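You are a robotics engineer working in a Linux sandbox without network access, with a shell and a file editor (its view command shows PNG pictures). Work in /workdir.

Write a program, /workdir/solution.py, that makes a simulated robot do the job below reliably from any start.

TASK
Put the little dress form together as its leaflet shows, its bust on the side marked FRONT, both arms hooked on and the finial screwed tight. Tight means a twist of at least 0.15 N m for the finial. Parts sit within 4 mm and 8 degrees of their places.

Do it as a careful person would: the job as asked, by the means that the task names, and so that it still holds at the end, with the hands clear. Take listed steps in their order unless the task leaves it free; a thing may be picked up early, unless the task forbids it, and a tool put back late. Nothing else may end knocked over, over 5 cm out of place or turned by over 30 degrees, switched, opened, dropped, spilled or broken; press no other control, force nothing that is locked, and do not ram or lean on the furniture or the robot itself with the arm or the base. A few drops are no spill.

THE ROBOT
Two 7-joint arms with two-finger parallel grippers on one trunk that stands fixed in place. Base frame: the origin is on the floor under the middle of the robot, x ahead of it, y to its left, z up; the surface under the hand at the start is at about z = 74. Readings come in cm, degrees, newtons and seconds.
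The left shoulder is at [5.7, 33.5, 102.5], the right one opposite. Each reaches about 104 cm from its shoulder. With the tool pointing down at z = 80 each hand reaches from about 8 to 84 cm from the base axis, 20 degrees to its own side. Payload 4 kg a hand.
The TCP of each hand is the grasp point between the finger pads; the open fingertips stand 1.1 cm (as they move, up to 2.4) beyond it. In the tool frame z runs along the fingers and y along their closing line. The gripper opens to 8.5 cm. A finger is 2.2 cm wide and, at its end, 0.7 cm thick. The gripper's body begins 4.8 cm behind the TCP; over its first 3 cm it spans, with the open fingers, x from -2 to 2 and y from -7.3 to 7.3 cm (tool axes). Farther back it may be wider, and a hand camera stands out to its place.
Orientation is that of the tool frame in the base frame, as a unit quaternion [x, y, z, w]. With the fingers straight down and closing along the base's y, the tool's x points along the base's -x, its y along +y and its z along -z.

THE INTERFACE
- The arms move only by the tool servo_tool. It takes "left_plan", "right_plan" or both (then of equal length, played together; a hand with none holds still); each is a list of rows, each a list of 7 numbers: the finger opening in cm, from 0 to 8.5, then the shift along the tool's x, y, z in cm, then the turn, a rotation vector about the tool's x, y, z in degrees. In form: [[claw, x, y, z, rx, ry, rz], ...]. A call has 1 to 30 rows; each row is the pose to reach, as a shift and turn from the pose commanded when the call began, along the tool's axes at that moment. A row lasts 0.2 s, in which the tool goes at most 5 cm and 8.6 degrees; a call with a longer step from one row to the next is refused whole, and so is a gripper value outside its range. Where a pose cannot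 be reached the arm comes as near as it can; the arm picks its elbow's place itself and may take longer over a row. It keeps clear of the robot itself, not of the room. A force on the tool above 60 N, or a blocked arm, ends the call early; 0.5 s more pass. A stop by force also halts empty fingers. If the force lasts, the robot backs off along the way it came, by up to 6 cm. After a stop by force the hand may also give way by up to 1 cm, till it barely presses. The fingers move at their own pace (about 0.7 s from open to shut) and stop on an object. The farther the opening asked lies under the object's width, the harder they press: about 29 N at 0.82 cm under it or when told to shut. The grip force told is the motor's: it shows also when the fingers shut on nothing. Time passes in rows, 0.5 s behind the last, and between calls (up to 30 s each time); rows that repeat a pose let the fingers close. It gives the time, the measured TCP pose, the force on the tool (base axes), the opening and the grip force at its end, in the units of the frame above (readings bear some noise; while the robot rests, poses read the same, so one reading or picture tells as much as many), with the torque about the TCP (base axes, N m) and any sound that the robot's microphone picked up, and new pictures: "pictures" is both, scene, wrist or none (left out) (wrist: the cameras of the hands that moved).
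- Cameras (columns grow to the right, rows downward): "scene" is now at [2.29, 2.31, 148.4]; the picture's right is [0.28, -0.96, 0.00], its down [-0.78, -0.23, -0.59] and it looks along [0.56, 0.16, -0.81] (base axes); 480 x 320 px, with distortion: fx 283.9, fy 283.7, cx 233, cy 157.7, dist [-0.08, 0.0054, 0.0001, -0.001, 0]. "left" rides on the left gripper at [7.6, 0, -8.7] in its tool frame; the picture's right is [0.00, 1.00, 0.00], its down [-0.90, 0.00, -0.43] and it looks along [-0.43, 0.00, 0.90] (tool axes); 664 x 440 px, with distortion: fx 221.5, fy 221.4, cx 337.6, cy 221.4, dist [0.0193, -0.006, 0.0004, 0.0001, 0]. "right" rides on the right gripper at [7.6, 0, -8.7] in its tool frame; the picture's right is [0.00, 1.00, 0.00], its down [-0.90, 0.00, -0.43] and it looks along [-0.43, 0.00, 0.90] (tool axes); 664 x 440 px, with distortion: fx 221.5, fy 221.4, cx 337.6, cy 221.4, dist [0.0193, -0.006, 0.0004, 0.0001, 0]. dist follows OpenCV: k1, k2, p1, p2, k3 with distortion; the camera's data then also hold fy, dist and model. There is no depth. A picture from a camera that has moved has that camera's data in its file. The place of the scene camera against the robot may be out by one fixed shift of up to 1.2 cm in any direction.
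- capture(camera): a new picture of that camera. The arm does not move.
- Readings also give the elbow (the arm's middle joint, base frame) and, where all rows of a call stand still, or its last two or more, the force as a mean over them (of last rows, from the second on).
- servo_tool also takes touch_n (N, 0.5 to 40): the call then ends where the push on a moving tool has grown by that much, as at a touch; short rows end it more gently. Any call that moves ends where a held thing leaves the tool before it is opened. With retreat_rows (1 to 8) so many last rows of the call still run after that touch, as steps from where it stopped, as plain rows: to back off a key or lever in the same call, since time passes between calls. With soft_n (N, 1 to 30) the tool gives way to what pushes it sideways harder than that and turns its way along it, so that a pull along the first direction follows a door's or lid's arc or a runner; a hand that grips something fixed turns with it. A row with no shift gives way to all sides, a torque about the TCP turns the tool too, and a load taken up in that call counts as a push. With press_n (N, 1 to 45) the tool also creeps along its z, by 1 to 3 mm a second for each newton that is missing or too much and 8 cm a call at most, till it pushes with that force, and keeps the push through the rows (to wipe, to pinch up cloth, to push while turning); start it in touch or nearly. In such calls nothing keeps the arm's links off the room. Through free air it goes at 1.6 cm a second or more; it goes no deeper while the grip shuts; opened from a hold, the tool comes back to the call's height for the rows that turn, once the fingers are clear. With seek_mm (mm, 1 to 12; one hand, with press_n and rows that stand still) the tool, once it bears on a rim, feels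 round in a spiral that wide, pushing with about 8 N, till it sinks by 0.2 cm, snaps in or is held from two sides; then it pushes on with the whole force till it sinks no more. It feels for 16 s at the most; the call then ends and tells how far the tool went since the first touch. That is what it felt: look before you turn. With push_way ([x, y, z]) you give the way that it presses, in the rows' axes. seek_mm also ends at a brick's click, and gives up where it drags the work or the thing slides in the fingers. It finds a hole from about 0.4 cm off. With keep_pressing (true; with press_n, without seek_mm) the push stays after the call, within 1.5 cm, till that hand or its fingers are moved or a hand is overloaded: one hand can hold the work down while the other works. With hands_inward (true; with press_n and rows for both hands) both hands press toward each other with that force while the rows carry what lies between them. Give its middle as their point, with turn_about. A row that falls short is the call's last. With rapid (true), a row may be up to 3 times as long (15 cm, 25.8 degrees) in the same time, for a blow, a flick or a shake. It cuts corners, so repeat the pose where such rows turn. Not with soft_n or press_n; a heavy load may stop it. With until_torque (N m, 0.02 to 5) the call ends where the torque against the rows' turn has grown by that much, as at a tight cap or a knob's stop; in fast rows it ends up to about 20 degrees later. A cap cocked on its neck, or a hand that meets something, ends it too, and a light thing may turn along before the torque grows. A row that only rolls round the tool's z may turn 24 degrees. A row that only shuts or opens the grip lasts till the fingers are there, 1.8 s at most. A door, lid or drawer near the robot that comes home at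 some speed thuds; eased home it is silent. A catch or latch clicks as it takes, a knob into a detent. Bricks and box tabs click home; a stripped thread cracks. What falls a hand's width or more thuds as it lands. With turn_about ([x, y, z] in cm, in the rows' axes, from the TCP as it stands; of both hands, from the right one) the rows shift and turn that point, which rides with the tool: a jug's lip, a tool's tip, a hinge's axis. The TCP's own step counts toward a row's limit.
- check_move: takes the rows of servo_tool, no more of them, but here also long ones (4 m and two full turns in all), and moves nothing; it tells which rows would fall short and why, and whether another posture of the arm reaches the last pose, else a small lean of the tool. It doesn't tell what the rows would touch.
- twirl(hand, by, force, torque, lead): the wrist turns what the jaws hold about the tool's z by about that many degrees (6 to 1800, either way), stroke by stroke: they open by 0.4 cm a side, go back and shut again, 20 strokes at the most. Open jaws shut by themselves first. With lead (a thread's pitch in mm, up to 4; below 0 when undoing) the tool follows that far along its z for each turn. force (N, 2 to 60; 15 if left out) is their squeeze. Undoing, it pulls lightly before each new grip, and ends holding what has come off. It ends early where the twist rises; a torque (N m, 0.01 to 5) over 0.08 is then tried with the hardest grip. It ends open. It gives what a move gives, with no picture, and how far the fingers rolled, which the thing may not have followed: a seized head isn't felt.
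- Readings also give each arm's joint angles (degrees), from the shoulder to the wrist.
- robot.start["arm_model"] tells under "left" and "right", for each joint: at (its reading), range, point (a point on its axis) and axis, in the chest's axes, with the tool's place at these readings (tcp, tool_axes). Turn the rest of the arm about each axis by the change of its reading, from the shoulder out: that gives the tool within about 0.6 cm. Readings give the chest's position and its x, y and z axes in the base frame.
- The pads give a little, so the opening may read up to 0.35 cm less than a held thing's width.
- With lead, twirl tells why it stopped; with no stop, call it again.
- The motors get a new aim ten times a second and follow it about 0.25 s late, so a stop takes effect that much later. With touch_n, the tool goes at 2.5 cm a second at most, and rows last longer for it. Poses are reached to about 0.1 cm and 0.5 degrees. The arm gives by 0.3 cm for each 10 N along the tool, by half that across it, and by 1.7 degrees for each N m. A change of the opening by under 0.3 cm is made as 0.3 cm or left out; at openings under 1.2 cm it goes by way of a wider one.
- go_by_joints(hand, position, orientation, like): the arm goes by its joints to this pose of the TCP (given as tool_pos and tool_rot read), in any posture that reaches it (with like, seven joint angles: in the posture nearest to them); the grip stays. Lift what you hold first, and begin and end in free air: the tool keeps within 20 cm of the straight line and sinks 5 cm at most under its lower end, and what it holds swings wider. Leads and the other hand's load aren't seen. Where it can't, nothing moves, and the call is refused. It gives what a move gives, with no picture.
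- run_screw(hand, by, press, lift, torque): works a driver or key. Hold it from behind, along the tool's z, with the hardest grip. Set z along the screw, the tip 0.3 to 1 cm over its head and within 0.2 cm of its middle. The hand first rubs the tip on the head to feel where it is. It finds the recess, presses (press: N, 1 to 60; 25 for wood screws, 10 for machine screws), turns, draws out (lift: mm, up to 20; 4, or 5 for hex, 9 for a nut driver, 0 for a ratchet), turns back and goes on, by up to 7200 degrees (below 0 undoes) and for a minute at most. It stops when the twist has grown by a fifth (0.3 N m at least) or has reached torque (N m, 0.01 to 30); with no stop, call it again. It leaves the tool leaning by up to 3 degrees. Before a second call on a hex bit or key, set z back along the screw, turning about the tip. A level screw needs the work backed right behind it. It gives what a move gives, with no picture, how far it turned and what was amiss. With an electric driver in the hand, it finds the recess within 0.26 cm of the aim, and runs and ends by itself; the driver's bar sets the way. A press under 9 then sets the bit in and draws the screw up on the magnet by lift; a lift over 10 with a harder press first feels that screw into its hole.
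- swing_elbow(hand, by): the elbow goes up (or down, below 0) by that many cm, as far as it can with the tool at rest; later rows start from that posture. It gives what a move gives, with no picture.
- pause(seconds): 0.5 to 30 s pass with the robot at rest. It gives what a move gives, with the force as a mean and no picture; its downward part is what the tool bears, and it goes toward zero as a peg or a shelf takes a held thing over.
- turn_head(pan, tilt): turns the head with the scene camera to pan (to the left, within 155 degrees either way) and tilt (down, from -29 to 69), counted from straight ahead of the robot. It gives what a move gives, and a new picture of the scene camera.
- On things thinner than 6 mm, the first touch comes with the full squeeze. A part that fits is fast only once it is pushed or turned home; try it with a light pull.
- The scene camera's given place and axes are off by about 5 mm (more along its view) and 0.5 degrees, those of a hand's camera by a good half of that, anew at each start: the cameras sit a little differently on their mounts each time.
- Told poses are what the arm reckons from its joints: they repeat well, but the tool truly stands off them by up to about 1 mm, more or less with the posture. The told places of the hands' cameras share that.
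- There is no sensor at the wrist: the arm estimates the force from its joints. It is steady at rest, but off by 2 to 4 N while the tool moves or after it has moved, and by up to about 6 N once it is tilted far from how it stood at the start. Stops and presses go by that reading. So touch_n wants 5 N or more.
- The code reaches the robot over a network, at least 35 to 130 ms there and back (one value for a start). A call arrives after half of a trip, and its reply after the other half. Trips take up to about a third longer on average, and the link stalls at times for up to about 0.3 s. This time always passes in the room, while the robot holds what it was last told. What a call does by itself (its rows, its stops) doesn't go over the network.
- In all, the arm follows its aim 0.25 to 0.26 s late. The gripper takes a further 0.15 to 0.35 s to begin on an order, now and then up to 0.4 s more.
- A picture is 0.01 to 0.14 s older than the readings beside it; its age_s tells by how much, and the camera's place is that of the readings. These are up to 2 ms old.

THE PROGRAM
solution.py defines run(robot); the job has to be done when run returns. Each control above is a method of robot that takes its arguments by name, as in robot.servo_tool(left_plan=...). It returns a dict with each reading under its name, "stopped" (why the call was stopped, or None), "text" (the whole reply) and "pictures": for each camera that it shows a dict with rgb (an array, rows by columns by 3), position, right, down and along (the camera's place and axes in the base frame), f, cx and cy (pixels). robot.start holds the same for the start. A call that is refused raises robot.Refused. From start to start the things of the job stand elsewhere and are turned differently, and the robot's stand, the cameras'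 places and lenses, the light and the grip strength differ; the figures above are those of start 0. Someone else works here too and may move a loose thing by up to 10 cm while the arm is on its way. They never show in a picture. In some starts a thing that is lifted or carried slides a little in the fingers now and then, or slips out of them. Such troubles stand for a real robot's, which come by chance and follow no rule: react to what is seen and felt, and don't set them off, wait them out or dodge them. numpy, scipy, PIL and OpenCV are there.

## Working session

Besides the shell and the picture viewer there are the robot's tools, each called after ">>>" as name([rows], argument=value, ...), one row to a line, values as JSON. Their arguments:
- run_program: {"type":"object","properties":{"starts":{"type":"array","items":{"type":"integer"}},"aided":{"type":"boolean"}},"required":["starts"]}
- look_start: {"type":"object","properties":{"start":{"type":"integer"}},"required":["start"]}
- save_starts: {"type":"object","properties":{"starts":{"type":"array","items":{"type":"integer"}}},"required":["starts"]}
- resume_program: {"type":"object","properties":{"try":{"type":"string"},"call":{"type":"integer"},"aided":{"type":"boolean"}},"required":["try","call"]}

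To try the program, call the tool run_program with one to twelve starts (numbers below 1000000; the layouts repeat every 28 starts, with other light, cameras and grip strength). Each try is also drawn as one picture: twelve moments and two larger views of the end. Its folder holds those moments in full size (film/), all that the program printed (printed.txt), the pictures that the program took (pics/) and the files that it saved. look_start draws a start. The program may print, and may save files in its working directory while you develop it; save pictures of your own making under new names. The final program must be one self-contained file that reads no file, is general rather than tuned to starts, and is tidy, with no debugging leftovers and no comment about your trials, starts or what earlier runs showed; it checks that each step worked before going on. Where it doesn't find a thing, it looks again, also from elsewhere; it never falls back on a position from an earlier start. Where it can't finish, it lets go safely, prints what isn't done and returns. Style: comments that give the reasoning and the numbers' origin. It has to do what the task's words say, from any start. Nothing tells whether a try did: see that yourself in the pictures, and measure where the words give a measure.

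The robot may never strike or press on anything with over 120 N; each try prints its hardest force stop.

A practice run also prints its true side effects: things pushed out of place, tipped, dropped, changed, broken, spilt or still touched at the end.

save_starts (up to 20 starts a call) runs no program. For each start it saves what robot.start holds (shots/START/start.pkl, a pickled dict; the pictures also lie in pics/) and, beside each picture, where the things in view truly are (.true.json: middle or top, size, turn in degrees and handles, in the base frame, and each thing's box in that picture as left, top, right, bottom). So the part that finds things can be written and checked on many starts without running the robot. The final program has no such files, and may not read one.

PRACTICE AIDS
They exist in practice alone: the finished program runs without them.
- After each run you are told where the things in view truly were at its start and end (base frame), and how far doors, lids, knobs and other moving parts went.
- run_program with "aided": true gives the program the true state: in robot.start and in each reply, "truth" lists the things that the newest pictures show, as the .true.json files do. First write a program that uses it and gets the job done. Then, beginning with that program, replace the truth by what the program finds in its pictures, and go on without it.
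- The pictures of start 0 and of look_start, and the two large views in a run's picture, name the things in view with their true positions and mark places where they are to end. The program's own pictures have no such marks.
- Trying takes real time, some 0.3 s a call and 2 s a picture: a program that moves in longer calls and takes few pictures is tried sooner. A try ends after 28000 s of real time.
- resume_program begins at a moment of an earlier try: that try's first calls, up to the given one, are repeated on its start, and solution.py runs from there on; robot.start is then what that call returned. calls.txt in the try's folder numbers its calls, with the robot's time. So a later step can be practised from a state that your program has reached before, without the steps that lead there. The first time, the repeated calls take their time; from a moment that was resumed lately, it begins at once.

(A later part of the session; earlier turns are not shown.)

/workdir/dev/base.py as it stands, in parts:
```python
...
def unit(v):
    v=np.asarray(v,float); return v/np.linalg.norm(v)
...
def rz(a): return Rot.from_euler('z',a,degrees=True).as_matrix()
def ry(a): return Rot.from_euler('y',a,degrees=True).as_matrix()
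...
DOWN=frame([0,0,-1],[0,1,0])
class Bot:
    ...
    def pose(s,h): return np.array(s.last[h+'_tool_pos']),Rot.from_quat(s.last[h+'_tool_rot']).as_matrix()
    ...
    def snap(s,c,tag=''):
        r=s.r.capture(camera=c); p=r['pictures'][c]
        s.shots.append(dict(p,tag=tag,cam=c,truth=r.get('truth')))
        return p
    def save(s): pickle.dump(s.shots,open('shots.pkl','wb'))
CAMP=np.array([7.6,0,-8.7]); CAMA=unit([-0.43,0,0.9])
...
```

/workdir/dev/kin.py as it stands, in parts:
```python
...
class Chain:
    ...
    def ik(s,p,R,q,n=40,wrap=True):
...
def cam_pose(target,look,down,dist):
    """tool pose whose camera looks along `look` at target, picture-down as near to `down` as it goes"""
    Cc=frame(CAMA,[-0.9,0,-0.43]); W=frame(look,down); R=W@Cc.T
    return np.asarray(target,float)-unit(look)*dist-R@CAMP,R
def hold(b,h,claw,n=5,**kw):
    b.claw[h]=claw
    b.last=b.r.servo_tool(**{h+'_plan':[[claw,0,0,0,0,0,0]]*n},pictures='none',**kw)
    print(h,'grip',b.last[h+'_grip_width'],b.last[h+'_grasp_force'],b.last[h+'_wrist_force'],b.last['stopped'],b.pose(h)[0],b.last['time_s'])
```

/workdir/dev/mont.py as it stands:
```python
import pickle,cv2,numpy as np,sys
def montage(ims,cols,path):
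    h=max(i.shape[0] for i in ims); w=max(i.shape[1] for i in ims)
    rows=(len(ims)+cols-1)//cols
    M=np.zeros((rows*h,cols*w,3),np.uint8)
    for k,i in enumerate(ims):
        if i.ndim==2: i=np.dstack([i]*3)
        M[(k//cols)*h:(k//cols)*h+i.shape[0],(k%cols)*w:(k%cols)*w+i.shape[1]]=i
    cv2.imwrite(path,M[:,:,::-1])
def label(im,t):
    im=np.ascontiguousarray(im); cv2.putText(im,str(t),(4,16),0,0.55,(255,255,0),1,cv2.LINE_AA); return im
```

View /workdir/pics/a.png

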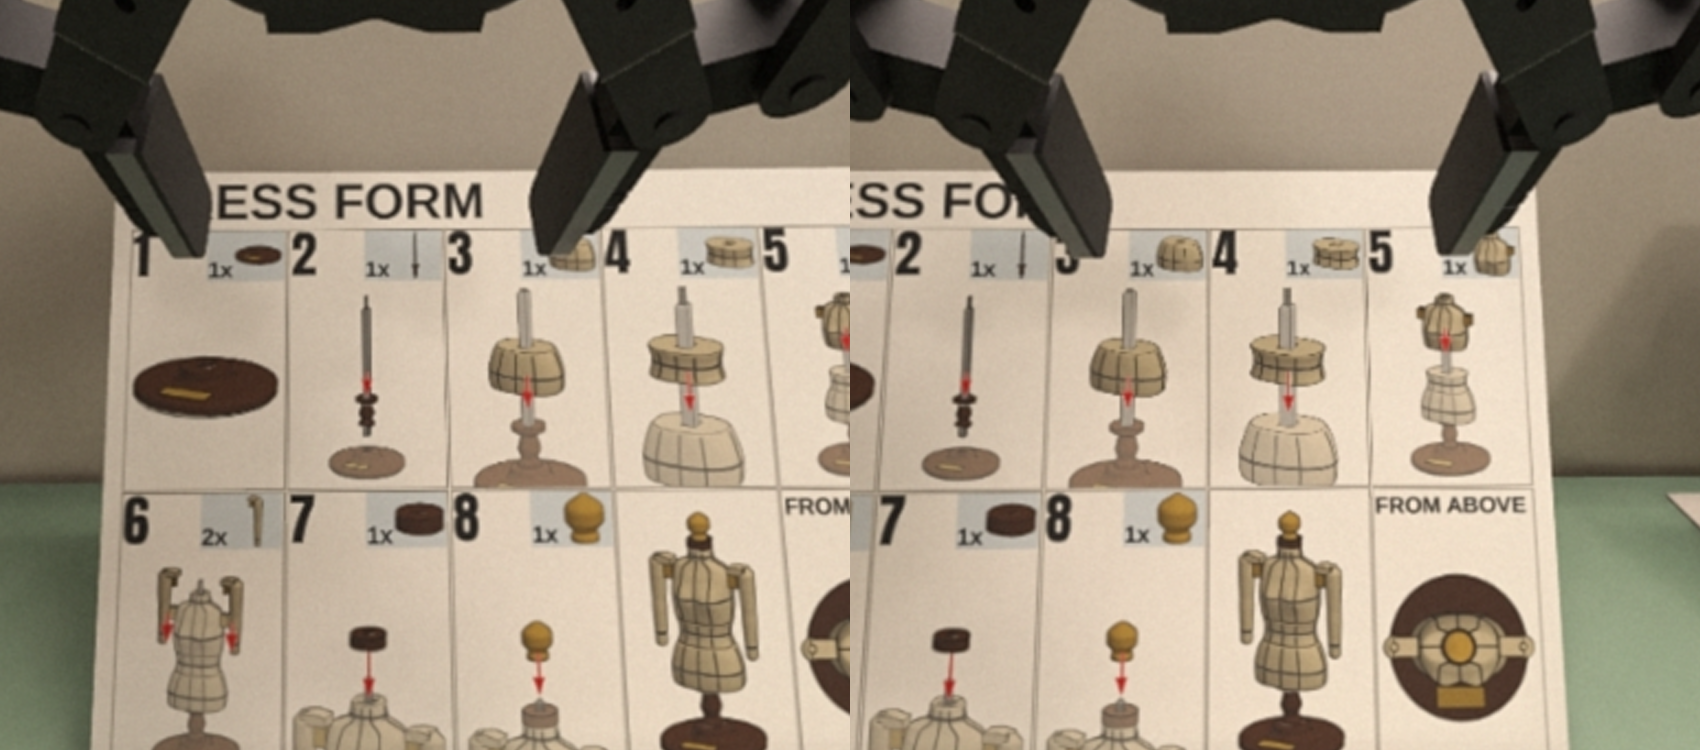

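```bash
cd /workdir; cat >> dev/kin.py <<'E'
def swing(a,b):
    v=np.cross(a,b); s=np.linalg.norm(v)
    return v/s*np.arctan2(s,a@b) if s>1e-9 else np.zeros(3)
def leg(p0,R0,p1,R1,extra=0,step=4.0,turn=8.0):
    w=swing(R0[:,2],R1[:,2]); M=(Rot.from_rotvec(w).as_matrix()@R0).T@R1
    tw=np.degrees(np.arctan2(M[1,0],M[0,0]))
    if extra: tw-=360*np.sign(tw)
    n=max(1,int(np.ceil(max(np.linalg.norm(p1-p0)/step,np.hypot(np.degrees(np.linalg.norm(w)),tw)/turn))))
    return [(p0+(p1-p0)*t,Rot.from_rotvec(w*t).as_matrix()@R0@rz(tw*t)) for t in np.arange(1,n+1)/n]
def follow(c,q,path):
    Q=[]
    for p,R in path:
        q,e=c.ik(p,R,q,4,wrap=False); Q.append(q[0])
        if e[0]>0.2 or (abs(q[0,::2])>172).any(): return None
    return np.array(Q)
def play(b,h,path,**kw):
    for i in range(0,len(path),20):
        p0,R0=b.pose(h) if i==0 else path[i-1]
        part=path[i:i+20]
        if i+20>=len(path): part=part+[part[-1]]*2
        rows=[[float(b.claw[h]),*(R0.T@(p-p0)).tolist(),*Rot.from_matrix(R0.T@R).as_rotvec(degrees=True).tolist()] for p,R in part]
        b.last=b.r.servo_tool(**{h+'_plan':rows},pictures='none',**kw)
        if b.last['stopped']: break
def mv(b,h,p,R=None,step=4.0,**kw):
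    c=Chain(b.r.start,h); p0,R0=b.pose(h); p=np.asarray(p,float)
    if R is None: R=R0
    for extra in (0,1):
        path=leg(p0,R0,p,R,extra,step); Q=follow(c,b.last[h+'_joint angles'],path)
        if Q is not None: break
    else:
        print('NO PATH',h,np.round(p,1)); return False
    play(b,h,path,**kw); p1,R1=b.pose(h)
    print(h,'mv',np.round(p,2),np.round(p1-p,2),round(np.degrees(Rot.from_matrix(R1.T@R).magnitude()),2),np.round(Q[-1]),np.round(b.last[h+'_joint angles']-Q[-1]),(b.last['stopped'] or '')[:30],b.last[h+'_wrist_force'])
    return True
E
cat > dev/tools.py <<'E'
import sys; sys.path.insert(0,'dev')
from mont import *
exec(open('dev/base.py').read())
np.set_printoptions(precision=3,suppress=True,linewidth=160)
def proj(s,X):
    Rm=np.array([s['right'],s['down'],s['along']]); K=np.array([[s['f'],0,s['cx']],[0,s['fy'],s['cy']],[0,0,1]])
    Y=(np.asarray(X,float).reshape(-1,3)-s['position'])@Rm.T
    return cv2.projectPoints(Y,np.zeros(3),np.zeros(3),K,s['dist'])[0].reshape(-1,2)
def ortho(s,o,ex,ey,xr,yr,k=40,gamma=1,grid=1):
    """picture laid onto the plane o + x ex + y ey; y up"""
    xs=np.arange(xr[0],xr[1],1/k); ys=np.arange(yr[1],yr[0],-1/k)
    X=np.asarray(o)+xs[None,:,None]*np.asarray(ex)+ys[:,None,None]*np.asarray(ey)
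    u=proj(s,X).reshape(len(ys),len(xs),2).astype(np.float32)
    im=cv2.remap((255*(s['rgb']/255)**gamma).astype(np.uint8),u[...,0],u[...,1],cv2.INTER_CUBIC)
    if grid:
        for x in np.arange(np.ceil(xr[0]/grid)*grid,xr[1],grid):
            for y in np.arange(np.ceil(yr[0]/grid)*grid,yr[1],grid):
                cv2.circle(im,(int(round((x-xr[0])*k)),int(round((yr[1]-y)*k))),2 if abs(x)<1e-6 or abs(y)<1e-6 else 1,(255,0,0) if (round(x/grid)%5 and round(y/grid)%5) else (0,0,255),-1)
    return im
E
cat dev/base.py dev/kin.py > solution.py; cat >> solution.py <<'E'
def run(robot):
    b=Bot(robot)
    p,R=cam_pose([50,-15,105],[0,-1,0],[0,0,1],26); mv(b,'left',p+[0,10,0],R); mv(b,'left',p,R)
    for yaw,claw in ((0,8.5),(-90,8.5),(-90,4),(-90,1),(-180,1),(-270,0)):
        mv(b,'right',[50,-15,97],rz(yaw)@DOWN); hold(b,'right',claw)
        b.snap('left','hand'); b.shots[-1]['other']=b.pose('right'); b.snap('right','own%g'%claw);b.shots[-1]['tool']=b.pose('right')
    b.save()
E
```

```text
(no output)
```

>>> run_program(starts=[12])

```text
start 12: the program ran to its end; ended at 38 s after 27 calls; force stops 0; side effects: none; picture: runs/007_start12/film.png
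truly, at the start (base frame, cm): square pole middle [43.4, 15.4, 75.3], turned -52.0 degrees; hip section middle [76.0, 12.6, 76.3], turned -81.0 degrees; waist section middle [74.6, -0.9, 75.3], turned -77.0 degrees; bust section middle [47.8, -1.1, 78.0], turned 110.0 degrees; padded arm middle [51.0, -12.4, 74.7], turned -66.0 degrees; padded arm middle [66.1, -15.6, 74.7], turned -84.0 degrees; neck cap middle [60.9, 13.8, 74.5], turned -131.0 degrees; finial middle [65.0, -28.1, 75.4], turned 154.0 degrees; dress form foot middle [63.5, 0.0, 75.3], turned -90.0 degrees; pole holder middle [69.5, 25.0, 75.1], turned -90.0 degrees; broken gear middle [59.5, -40.5, 74.6], turned -90.0 degrees; crank middle [66.5, -54.2, 81.7], turned -90.0 degrees
truly, at the end (base frame, cm): square pole middle [43.4, 15.4, 75.3], turned -52.0 degrees; hip section middle [76.0, 12.6, 76.3], turned -81.0 degrees; waist section middle [74.6, -0.9, 75.3], turned -77.0 degrees; bust section middle [47.8, -1.1, 78.0], turned 110.0 degrees; padded arm middle [51.0, -12.4, 74.7], turned -66.0 degrees; padded arm middle [66.1, -15.6, 74.7], turned -84.0 degrees; neck cap middle [60.9, 13.8, 74.5], turned -131.0 degrees; finial middle [65.0, -28.1, 75.4], turned 154.0 degrees; dress form foot middle [63.5, 0.0, 75.3], turned -90.0 degrees; broken gear middle [59.5, -40.5, 74.6], turned -90.0 degrees
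left mv [ 50.     9.87 108.11] [ 0.04  0.01 -0.01] 0.25 [-15.  28. -13.  99. -62.  75. -57.] [ 0.  0.  0. -0. -0.  0.  0.]  [-1.3, 2.1, 3.0]
left mv [ 50.    -0.13 108.11] [-0.06 -0.03 -0.04] 0.19 [ -4.  28. -16.  99. -67.  64. -61.] [ 0. -0.  0.  0. -0. -0.  0.]  [-0.2, -0.9, 3.0]
right mv [ 50. -15.  97.] [ 0.06 -0.02  0.04] 0.26 [ -3.  32. -41.  86.  22.  70. 139.] [-0. -0. -0.  0. -0. -0.  0.]  [-0.8, 1.3, 1.6]
right grip 8.53 0.1 [-0.7, 0.1, 0.9] None [ 50.02 -15.02  97.03] 13.4
right mv [ 50. -15.  97.] [0.01 0.   0.04] 0.27 [ 10.  28. -19.  86.   9.  68.  60.] [-0.  0. -0. -0.  0.  0. -0.]  [-2.3, 1.1, 1.0]
right grip 8.53 0.0 [-2.2, 1.1, 0.9] None [ 50.01 -14.98  97.02] 18.8
right mv [ 50. -15.  97.] [0.02 0.01 0.  ] 0.2 [ 10.  28. -19.  86.  10.  68.  59.] [ 0.  0.  0.  0.  0. -0. -0.]  [-1.6, 1.2, 0.7]
right grip 4.0 0.2 [-1.7, 1.3, 0.7] None [ 50.02 -14.99  96.99] 22.8
right mv [ 50. -15.  97.] [ 0.02  0.   -0.01] 0.2 [ 10.  28. -19.  86.  10.  68.  59.] [ 0.  0.  0.  0.  0. -0. -0.]  [-1.6, 1.2, 0.7]
right grip 1.01 0.2 [-1.6, 1.3, 0.7] None [ 50.02 -15.    96.99] 26.3
right mv [ 50. -15.  97.] [-0.11 -0.03  0.02] 0.26 [ 23.  26.   2.  87.  -1.  67. -21.] [-0. -0. -0.  0.  0.  0.  0.]  [-0.3, 0.3, -0.2]
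right grip 1.01 0.1 [-0.6, 0.5, -0.2] None [ 49.9  -15.03  97.  ] 31.8
right mv [ 50. -15.  97.] [ 0.03  0.04 -0.03] 0.27 [  37.   27.   22.   87.  -11.   68. -103.] [-0. -0. -0.  0. -0. -0.  0.]  [-0.9, 1.1, 0.2]
right grip 0.0 27.6 [-0.9, 1.1, 0.3] None [ 50.03 -14.96  96.97] 37.6
```

```bash
cd /workdir; python3 - <<'E'
exec(open('dev/tools.py').read())
S=pickle.load(open('runs/007_start12/shots.pkl','rb'))
ims=[]
for s in S:
    if s['tag']!='hand': continue
    p,R=s['other']
    ims.append(ortho(s,p,[-1,0,0],[0,0,1],(-8,13),(-4,22),26,0.55))
montage(ims,3,'pics/a.png')
E
```

```text
(no output)
```

View /workdir/pics/a.png

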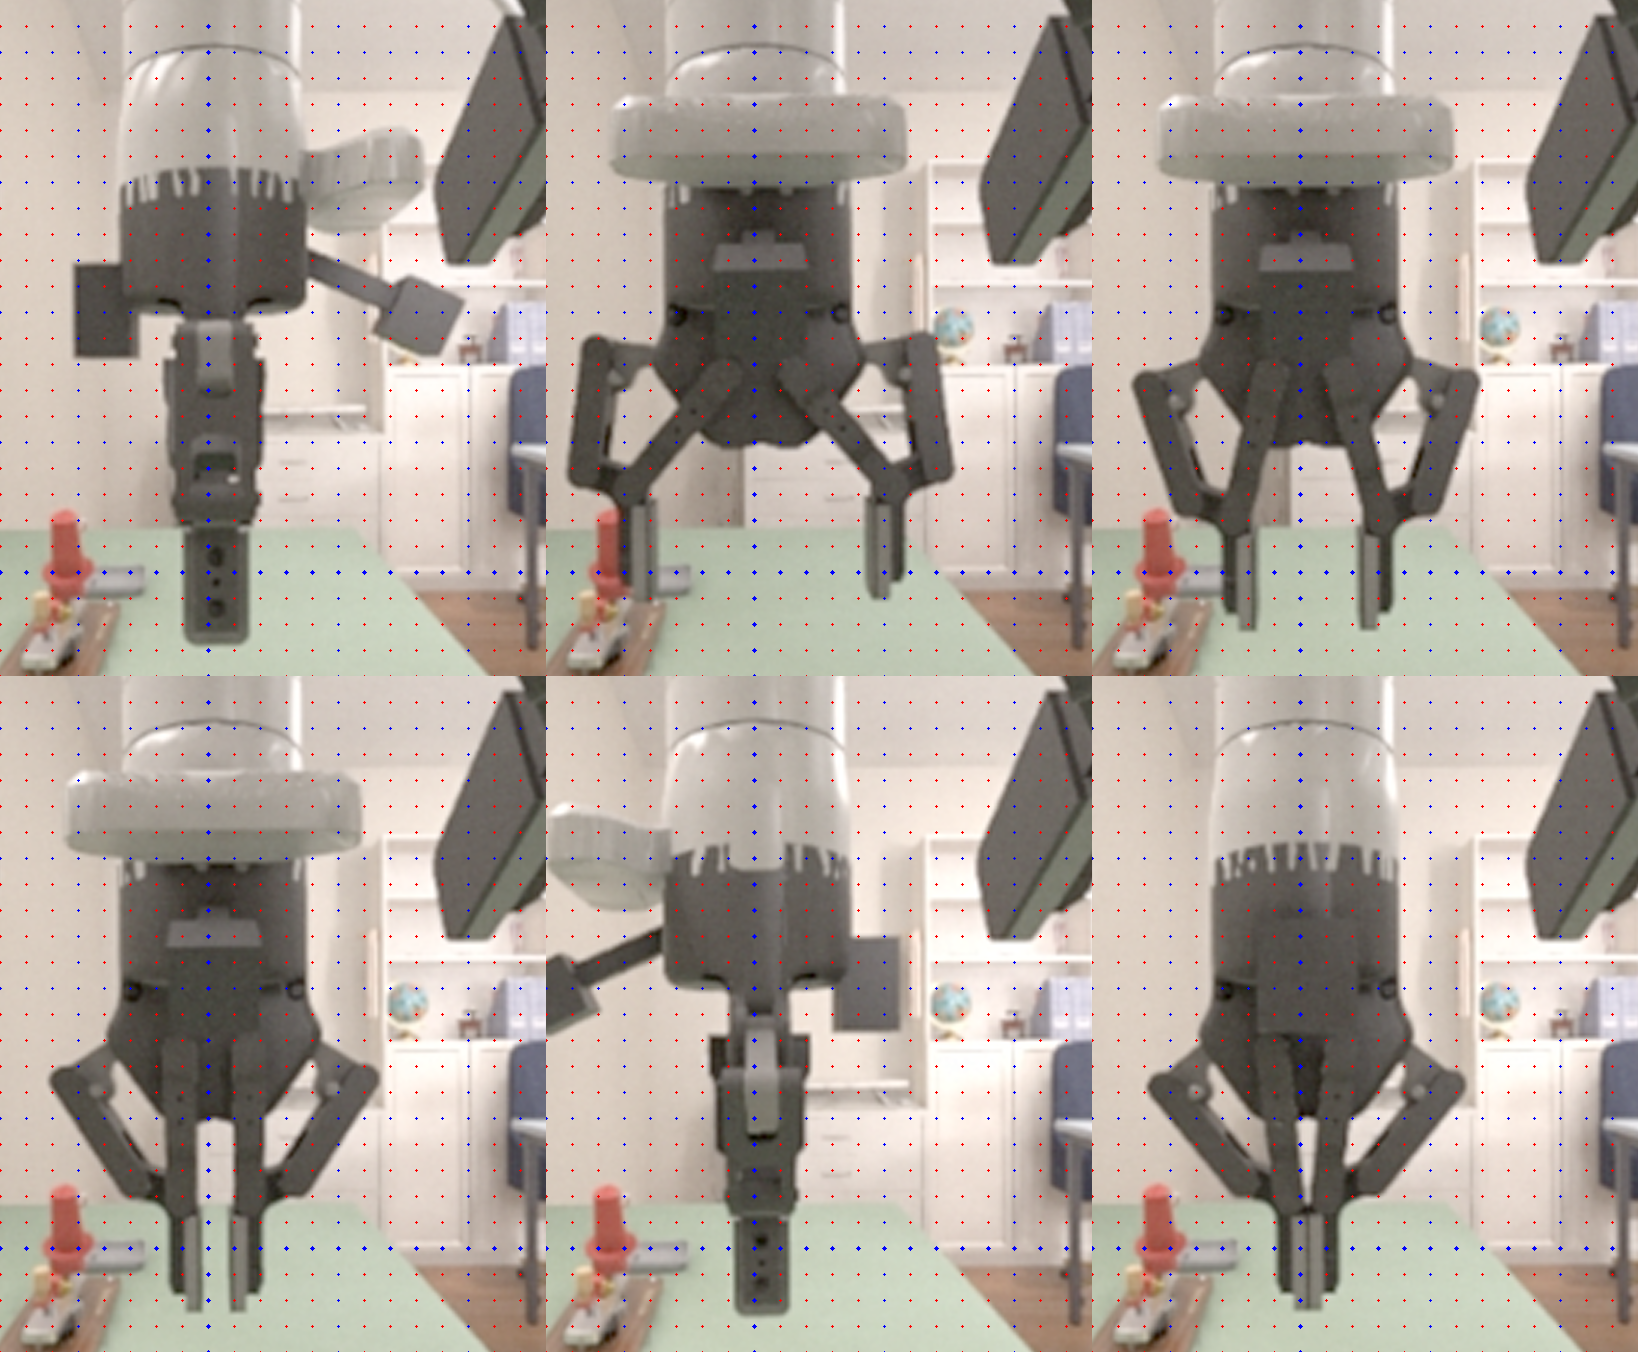

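```bash
cd /workdir; cat dev/base.py dev/kin.py > solution.py; cat >> solution.py <<'E'
def run(robot):
    b=Bot(robot)
    def pose(p,head,tilt): return rz(head)@ry(-tilt)@DOWN
    def view(h,tag,c,head,tilt,back,height):
        R=pose(0,head,tilt); d=rz(head)@[1,0,0]
        cam=np.array([c[0],c[1],height])-d*back; p=cam-R@CAMP
        p0,R0=b.pose(h)
        mv(b,h,[p0[0],p0[1],max(p0[2],90)]); mv(b,h,[p[0],p[1],max(90,p[2])],R)
        if mv(b,h,p,R,touch_n=8): b.snap(h,tag); b.shots[-1]['tool']=b.pose(h)
    mv(b,'left',[45,38,105],DOWN)
    view('right','bust',[47.8,-1.1],20,60,14,78.2)
    view('right','bust',[47.8,-1.1],20,50,13,82)
    view('right','arm',[51,-12.4],0,50,10,79)
    view('right','arm',[48,-12.4],0,15,3,85.5)
    view('right','arm',[62,-15.6],0,15,3,85.5)
    view('right','finial',[65,-28.1],0,60,8,76.8)
    view('right','finial',[65,-28.1],0,45,7,79.5)
    view('right','arm',[64,-15.6],90,60,9,77.5)
    view('right','bust',[47.8,-1.1],110,60,15,79)
    view('right','foot',[63.5,0],45,60,13,77.8)
    mv(b,'right',[55,-10,100]); mv(b,'right',[45,-35,105],DOWN)
    view('left','cap',[60.9,13.8],0,60,7,78.5)
    view('left','hip',[76,12.6],9,60,13,77.3)
    view('left','waist',[74.6,-0.9],-30,60,14,78)
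    view('left','pole',[49.5,20],-52,55,9,79)
    view('left','pole',[36,9.5],-52,55,8,78)
    view('left','pole',[49.5,20],-52,10,2,86)
    view('left','pole',[36,9.5],-52,10,2,85.5)
    view('left','hip',[76,12.6],-81,60,15,79)
    b.save()
E
```

```text
(no output)
```

>>> run_program(starts=[12], aided=true)

```text
start 12: the program ran to its end; ended at 160 s after 68 calls; force stops 0; side effects: none; picture: runs/008_start12/film.png
truly, at the start (base frame, cm): square pole middle [43.4, 15.4, 75.3], turned -52.0 degrees; hip section middle [76.0, 12.6, 76.3], turned -81.0 degrees; waist section middle [74.6, -0.9, 75.3], turned -77.0 degrees; bust section middle [47.8, -1.1, 78.0], turned 110.0 degrees; padded arm middle [51.0, -12.4, 74.7], turned -66.0 degrees; padded arm middle [66.1, -15.6, 74.7], turned -84.0 degrees; neck cap middle [60.9, 13.8, 74.5], turned -131.0 degrees; finial middle [65.0, -28.1, 75.4], turned 154.0 degrees; dress form foot middle [63.5, 0.0, 75.3], turned -90.0 degrees; pole holder middle [69.5, 25.0, 75.1], turned -90.0 degrees; broken gear middle [59.5, -40.5, 74.6], turned -90.0 degrees; crank middle [66.5, -54.2, 81.7], turned -90.0 degrees
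truly, at the end (base frame, cm): square pole middle [43.4, 15.4, 75.3], turned -52.0 degrees; hip section middle [76.0, 12.6, 76.3], turned -81.0 degrees; waist section middle [74.6, -0.9, 75.3], turned -77.0 degrees; bust section middle [47.8, -1.1, 78.0], turned 110.0 degrees; padded arm middle [51.0, -12.4, 74.7], turned -66.0 degrees; padded arm middle [66.1, -15.6, 74.7], turned -84.0 degrees; neck cap middle [60.9, 13.8, 74.5], turned -131.0 degrees; finial middle [65.0, -28.1, 75.4], turned 154.0 degrees; pole holder middle [69.5, 25.0, 75.1], turned -90.0 degrees; dress form foot middle [63.5, 0.0, 75.3], turned -90.0 degrees; dress form leaflet middle [92.4, 0.0, 87.3], turned -90.0 degrees; broken gear middle [59.5, -40.5, 74.6], turned -90.0 degrees
19.] [ 0.  0.  0. -0.  0.  0. -0.]  [2.4, -1.6, 5.1]
left mv [65.25 13.77 90.  ] [-0.09  0.04  0.01] 0.16 [ 17.  42. -19. 120. 135.  52.  28.] [ 0. -0.  0.  0.  0.  0. -0.]  [1.0, -0.4, 5.3]
left mv [74.35 12.34 90.  ] [0.05 0.   0.05] 0.2 [ 22.  48. -14.  98. 116.  46.  43.] [-0.  0. -0. -0. -0.  0.  0.]  [1.9, -1.3, 4.8]
left mv [74.35 12.34 79.53] [ 0.01  0.01 -0.03] 0.2 [ 22.  61. -14.  97. 128.  52.  30.] [ 0. -0.  0. -0. -0. -0. -0.]  [1.7, -0.6, 5.0]
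left mv [74.36 12.35 90.  ] [-0.02 -0.05  0.01] 0.0 [ 22.  48. -14.  98. 116.  45.  42.] [-0.  0. -1. -0. -0.  1.  0.]  [2.0, -1.8, 1.9]
left mv [72.29  0.43 90.  ] [-0.04  0.02 -0.1 ] 0.45 [  5.  50. -30. 101. 165.  28.  36.] [-0.  0. -0.  0. -1.  0.  1.]  [0.1, -1.0, 4.2]
left mv [72.29  0.43 80.23] [-0.05 -0.05  0.01] 0.38 [  4.  64. -31. 100. 172.  39.  36.] [-0.  0. -0. -0.  0. -0.  0.]  [0.7, -0.7, 6.9]
left mv [72.24  0.38 90.  ] [0.04 0.05 0.08] 0.1 [  4.  51. -31. 101. 164.  28.  37.] [-0. -0. -0. -0. -0. -0.  0.]  [0.4, -2.6, 4.6]
NO PATH left [51. 18. 90.]
NO PATH left [51.  18.  80.2]
left mv [72.28  0.43 90.08] [-0.01  0.   -0.04] 0.15 [  4.  51. -31. 101. 164.  28.  37.] [ 0. -0.  0. -0. -0. -0. -0.]  [0.4, -2.6, 4.6]
NO PATH left [38.1  6.8 90. ]
NO PATH left [38.1  6.8 79.2]
left mv [72.27  0.43 90.04] [0. 0. 0.] 0.0 [  4.  51. -31. 101. 164.  28.  37.] [-0.  0. -0.  0.  0. -0. -0.]  [0.4, -2.6, 4.6]
left mv [53.81 14.49 90.  ] [-0.04 -0.05 -0.06] 0.17 [ 23.  30.   7.  96. 167. -47.  44.] [ 7.  0. 10.  0. -7. -1.  6.]  [-1.1, -0.6, 1.7]
left mv [53.81 14.49 78.75] [-0.03  0.04  0.02] 0.17 [ 25.  41.  12. 102. 154. -32.  57.] [-0. -0. -1.  0.  1.  0. -1.]  [-0.1, 1.1, 3.9]
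left mv [53.78 14.53 90.  ] [ 0.06  0.01 -0.01] 0.26 [ 29.  30.  16.  96. 161. -48.  49.] [ 0.  0.  0. -0. -1. -0.  0.]  [-1.2, -1.9, 3.1]
left mv [40.31  3.99 90.  ] [-0.01 -0.03 -0.03] 0.14 [ 52.  23.  18. 109. 165. -40.  27.] [ 2.  0.  3.  0. -2. -0.  2.]  [2.1, -1.5, 1.3]
left mv [40.31  3.99 78.25] [ 0.05 -0.04  0.03] 0.14 [ 47.  36.  11. 116. 153. -21.  39.] [-0.  0. -0. -0. -0. -0.  0.]  [-1.0, -1.4, 2.4]
left mv [40.36  3.95 90.  ] [-0.07  0.05  0.01] 0.0 [ 55.  23.  22. 109. 162. -41.  30.] [ 0. -0.  0.  0. -0.  0.  0.]  [-0.4, -1.0, 1.2]
left mv [75.43 16.22 90.  ] [ 0.04 -0.13  0.19] 0.48 [-12.  66. -10.  52. 126. -72. 112.] [-1.  0. -3. -0.  3.  1. -1.]  [-1.3, -0.8, 2.7]
left mv [75.43 16.22 81.23] [ 0.   -0.07 -0.04] 0.22 [-13.  74. -13.  52. 127. -68. 118.] [-0.  0. -1.  0.  1.  1.  0.]  [0.3, -1.6, 4.3]
```

```bash
cd /workdir; python3 - <<'E'
exec(open('dev/tools.py').read())
S=pickle.load(open('runs/008_start12/shots.pkl','rb'))
print([(i,s['tag']) for i,s in enumerate(S)])
def side(i,c,xr,yr,k=60,head=None):
    s=S[i]; d=np.array([c[0],c[1],0])-s['position']*[1,1,0]; d=unit(d)
    if head is not None: d=rz(head)@[1,0,0]
    return label(ortho(s,[c[0],c[1],74],np.cross(d,[0,0,1]),[0,0,1],xr,yr,k,0.8),i)
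ims=[]
for i,s in enumerate(S):
    if s['tag']=='bust': ims.append(side(i,[47.8,-1.1],(-5,5),(-1,9)))
    if s['tag']=='hip': ims.append(side(i,[76,12.6],(-5,5),(-1,9)))
    if s['tag']=='waist': ims.append(side(i,[74.6,-.9],(-5,5),(-1,9)))
montage(ims,3,'pics/a.png')
E
```

```text
[(0, 'bust'), (1, 'bust'), (2, 'arm'), (3, 'arm'), (4, 'arm'), (5, 'finial'), (6, 'finial'), (7, 'arm'), (8, 'bust'), (9, 'foot'), (10, 'cap'), (11, 'hip'), (12, 'waist'), (13, 'pole'), (14, 'pole'), (15, 'hip')]
```

View /workdir/pics/a.png

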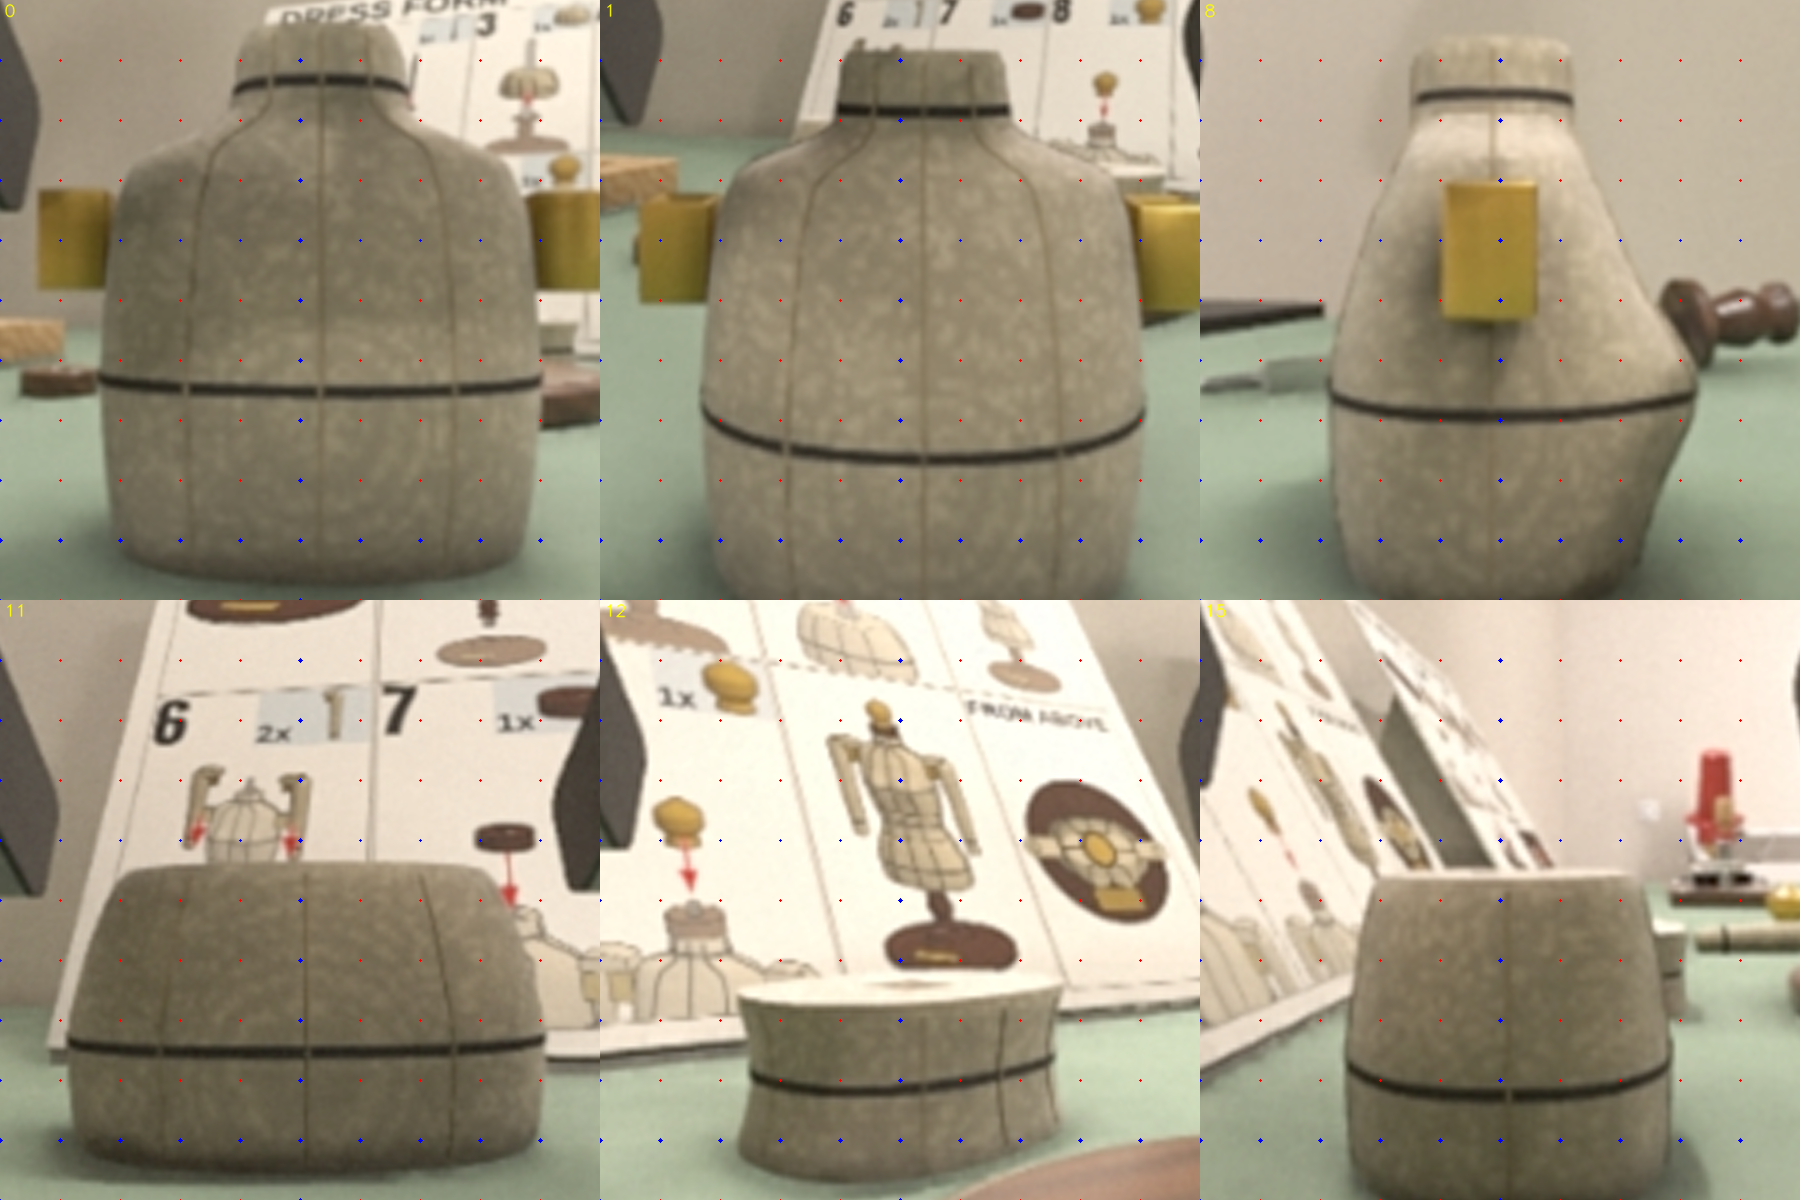

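```bash
cd /workdir; python3 - <<'E'
exec(open('dev/tools.py').read())
S=pickle.load(open('runs/008_start12/shots.pkl','rb'))
def side(i,c,xr,yr,k=60,head=None):
    s=S[i]; d=np.array([c[0],c[1],0])-s['position']*[1,1,0]; d=unit(d)
    if head is not None: d=rz(head)@[1,0,0]
    return label(ortho(s,[c[0],c[1],74],np.cross(d,[0,0,1]),[0,0,1],xr,yr,k,0.8),i)
def top(i,c,yaw,xr,yr,k=60): return label(ortho(S[i],c,rz(yaw)@[1,0,0],rz(yaw)@[0,1,0],xr,yr,k,0.8),i)
a=[top(3,[51,-12.4,74.8],24,(-6,6),(-2.5,2.5),75),top(4,[66.1,-15.6,74.8],6,(-6,6),(-2.5,2.5),75),
   side(7,[66.1,-15.6],(-6,6),(-1.5,3.5),75,96),top(2,[51,-12.4,74.8],24,(-6,6),(-2.5,2.5),75),
   top(13,[43.4,15.4,75.75],38,(1,13),(-2.5,2.5),75),top(14,[43.4,15.4,74.6],38,(-13,-1),(-2.5,2.5),75),
   np.hstack([side(5,[65,-28.1],(-2,2),(-1,4),75),side(6,[65,-28.1],(-2,2),(-1,4),75),side(10,[60.9,13.8],(-2,2),(-1,4),75)]),
   side(9,[63.5,0],(-6,6),(-1,4),75)]
montage(a,2,'pics/a.png')
E
```

```text
(no output)
```

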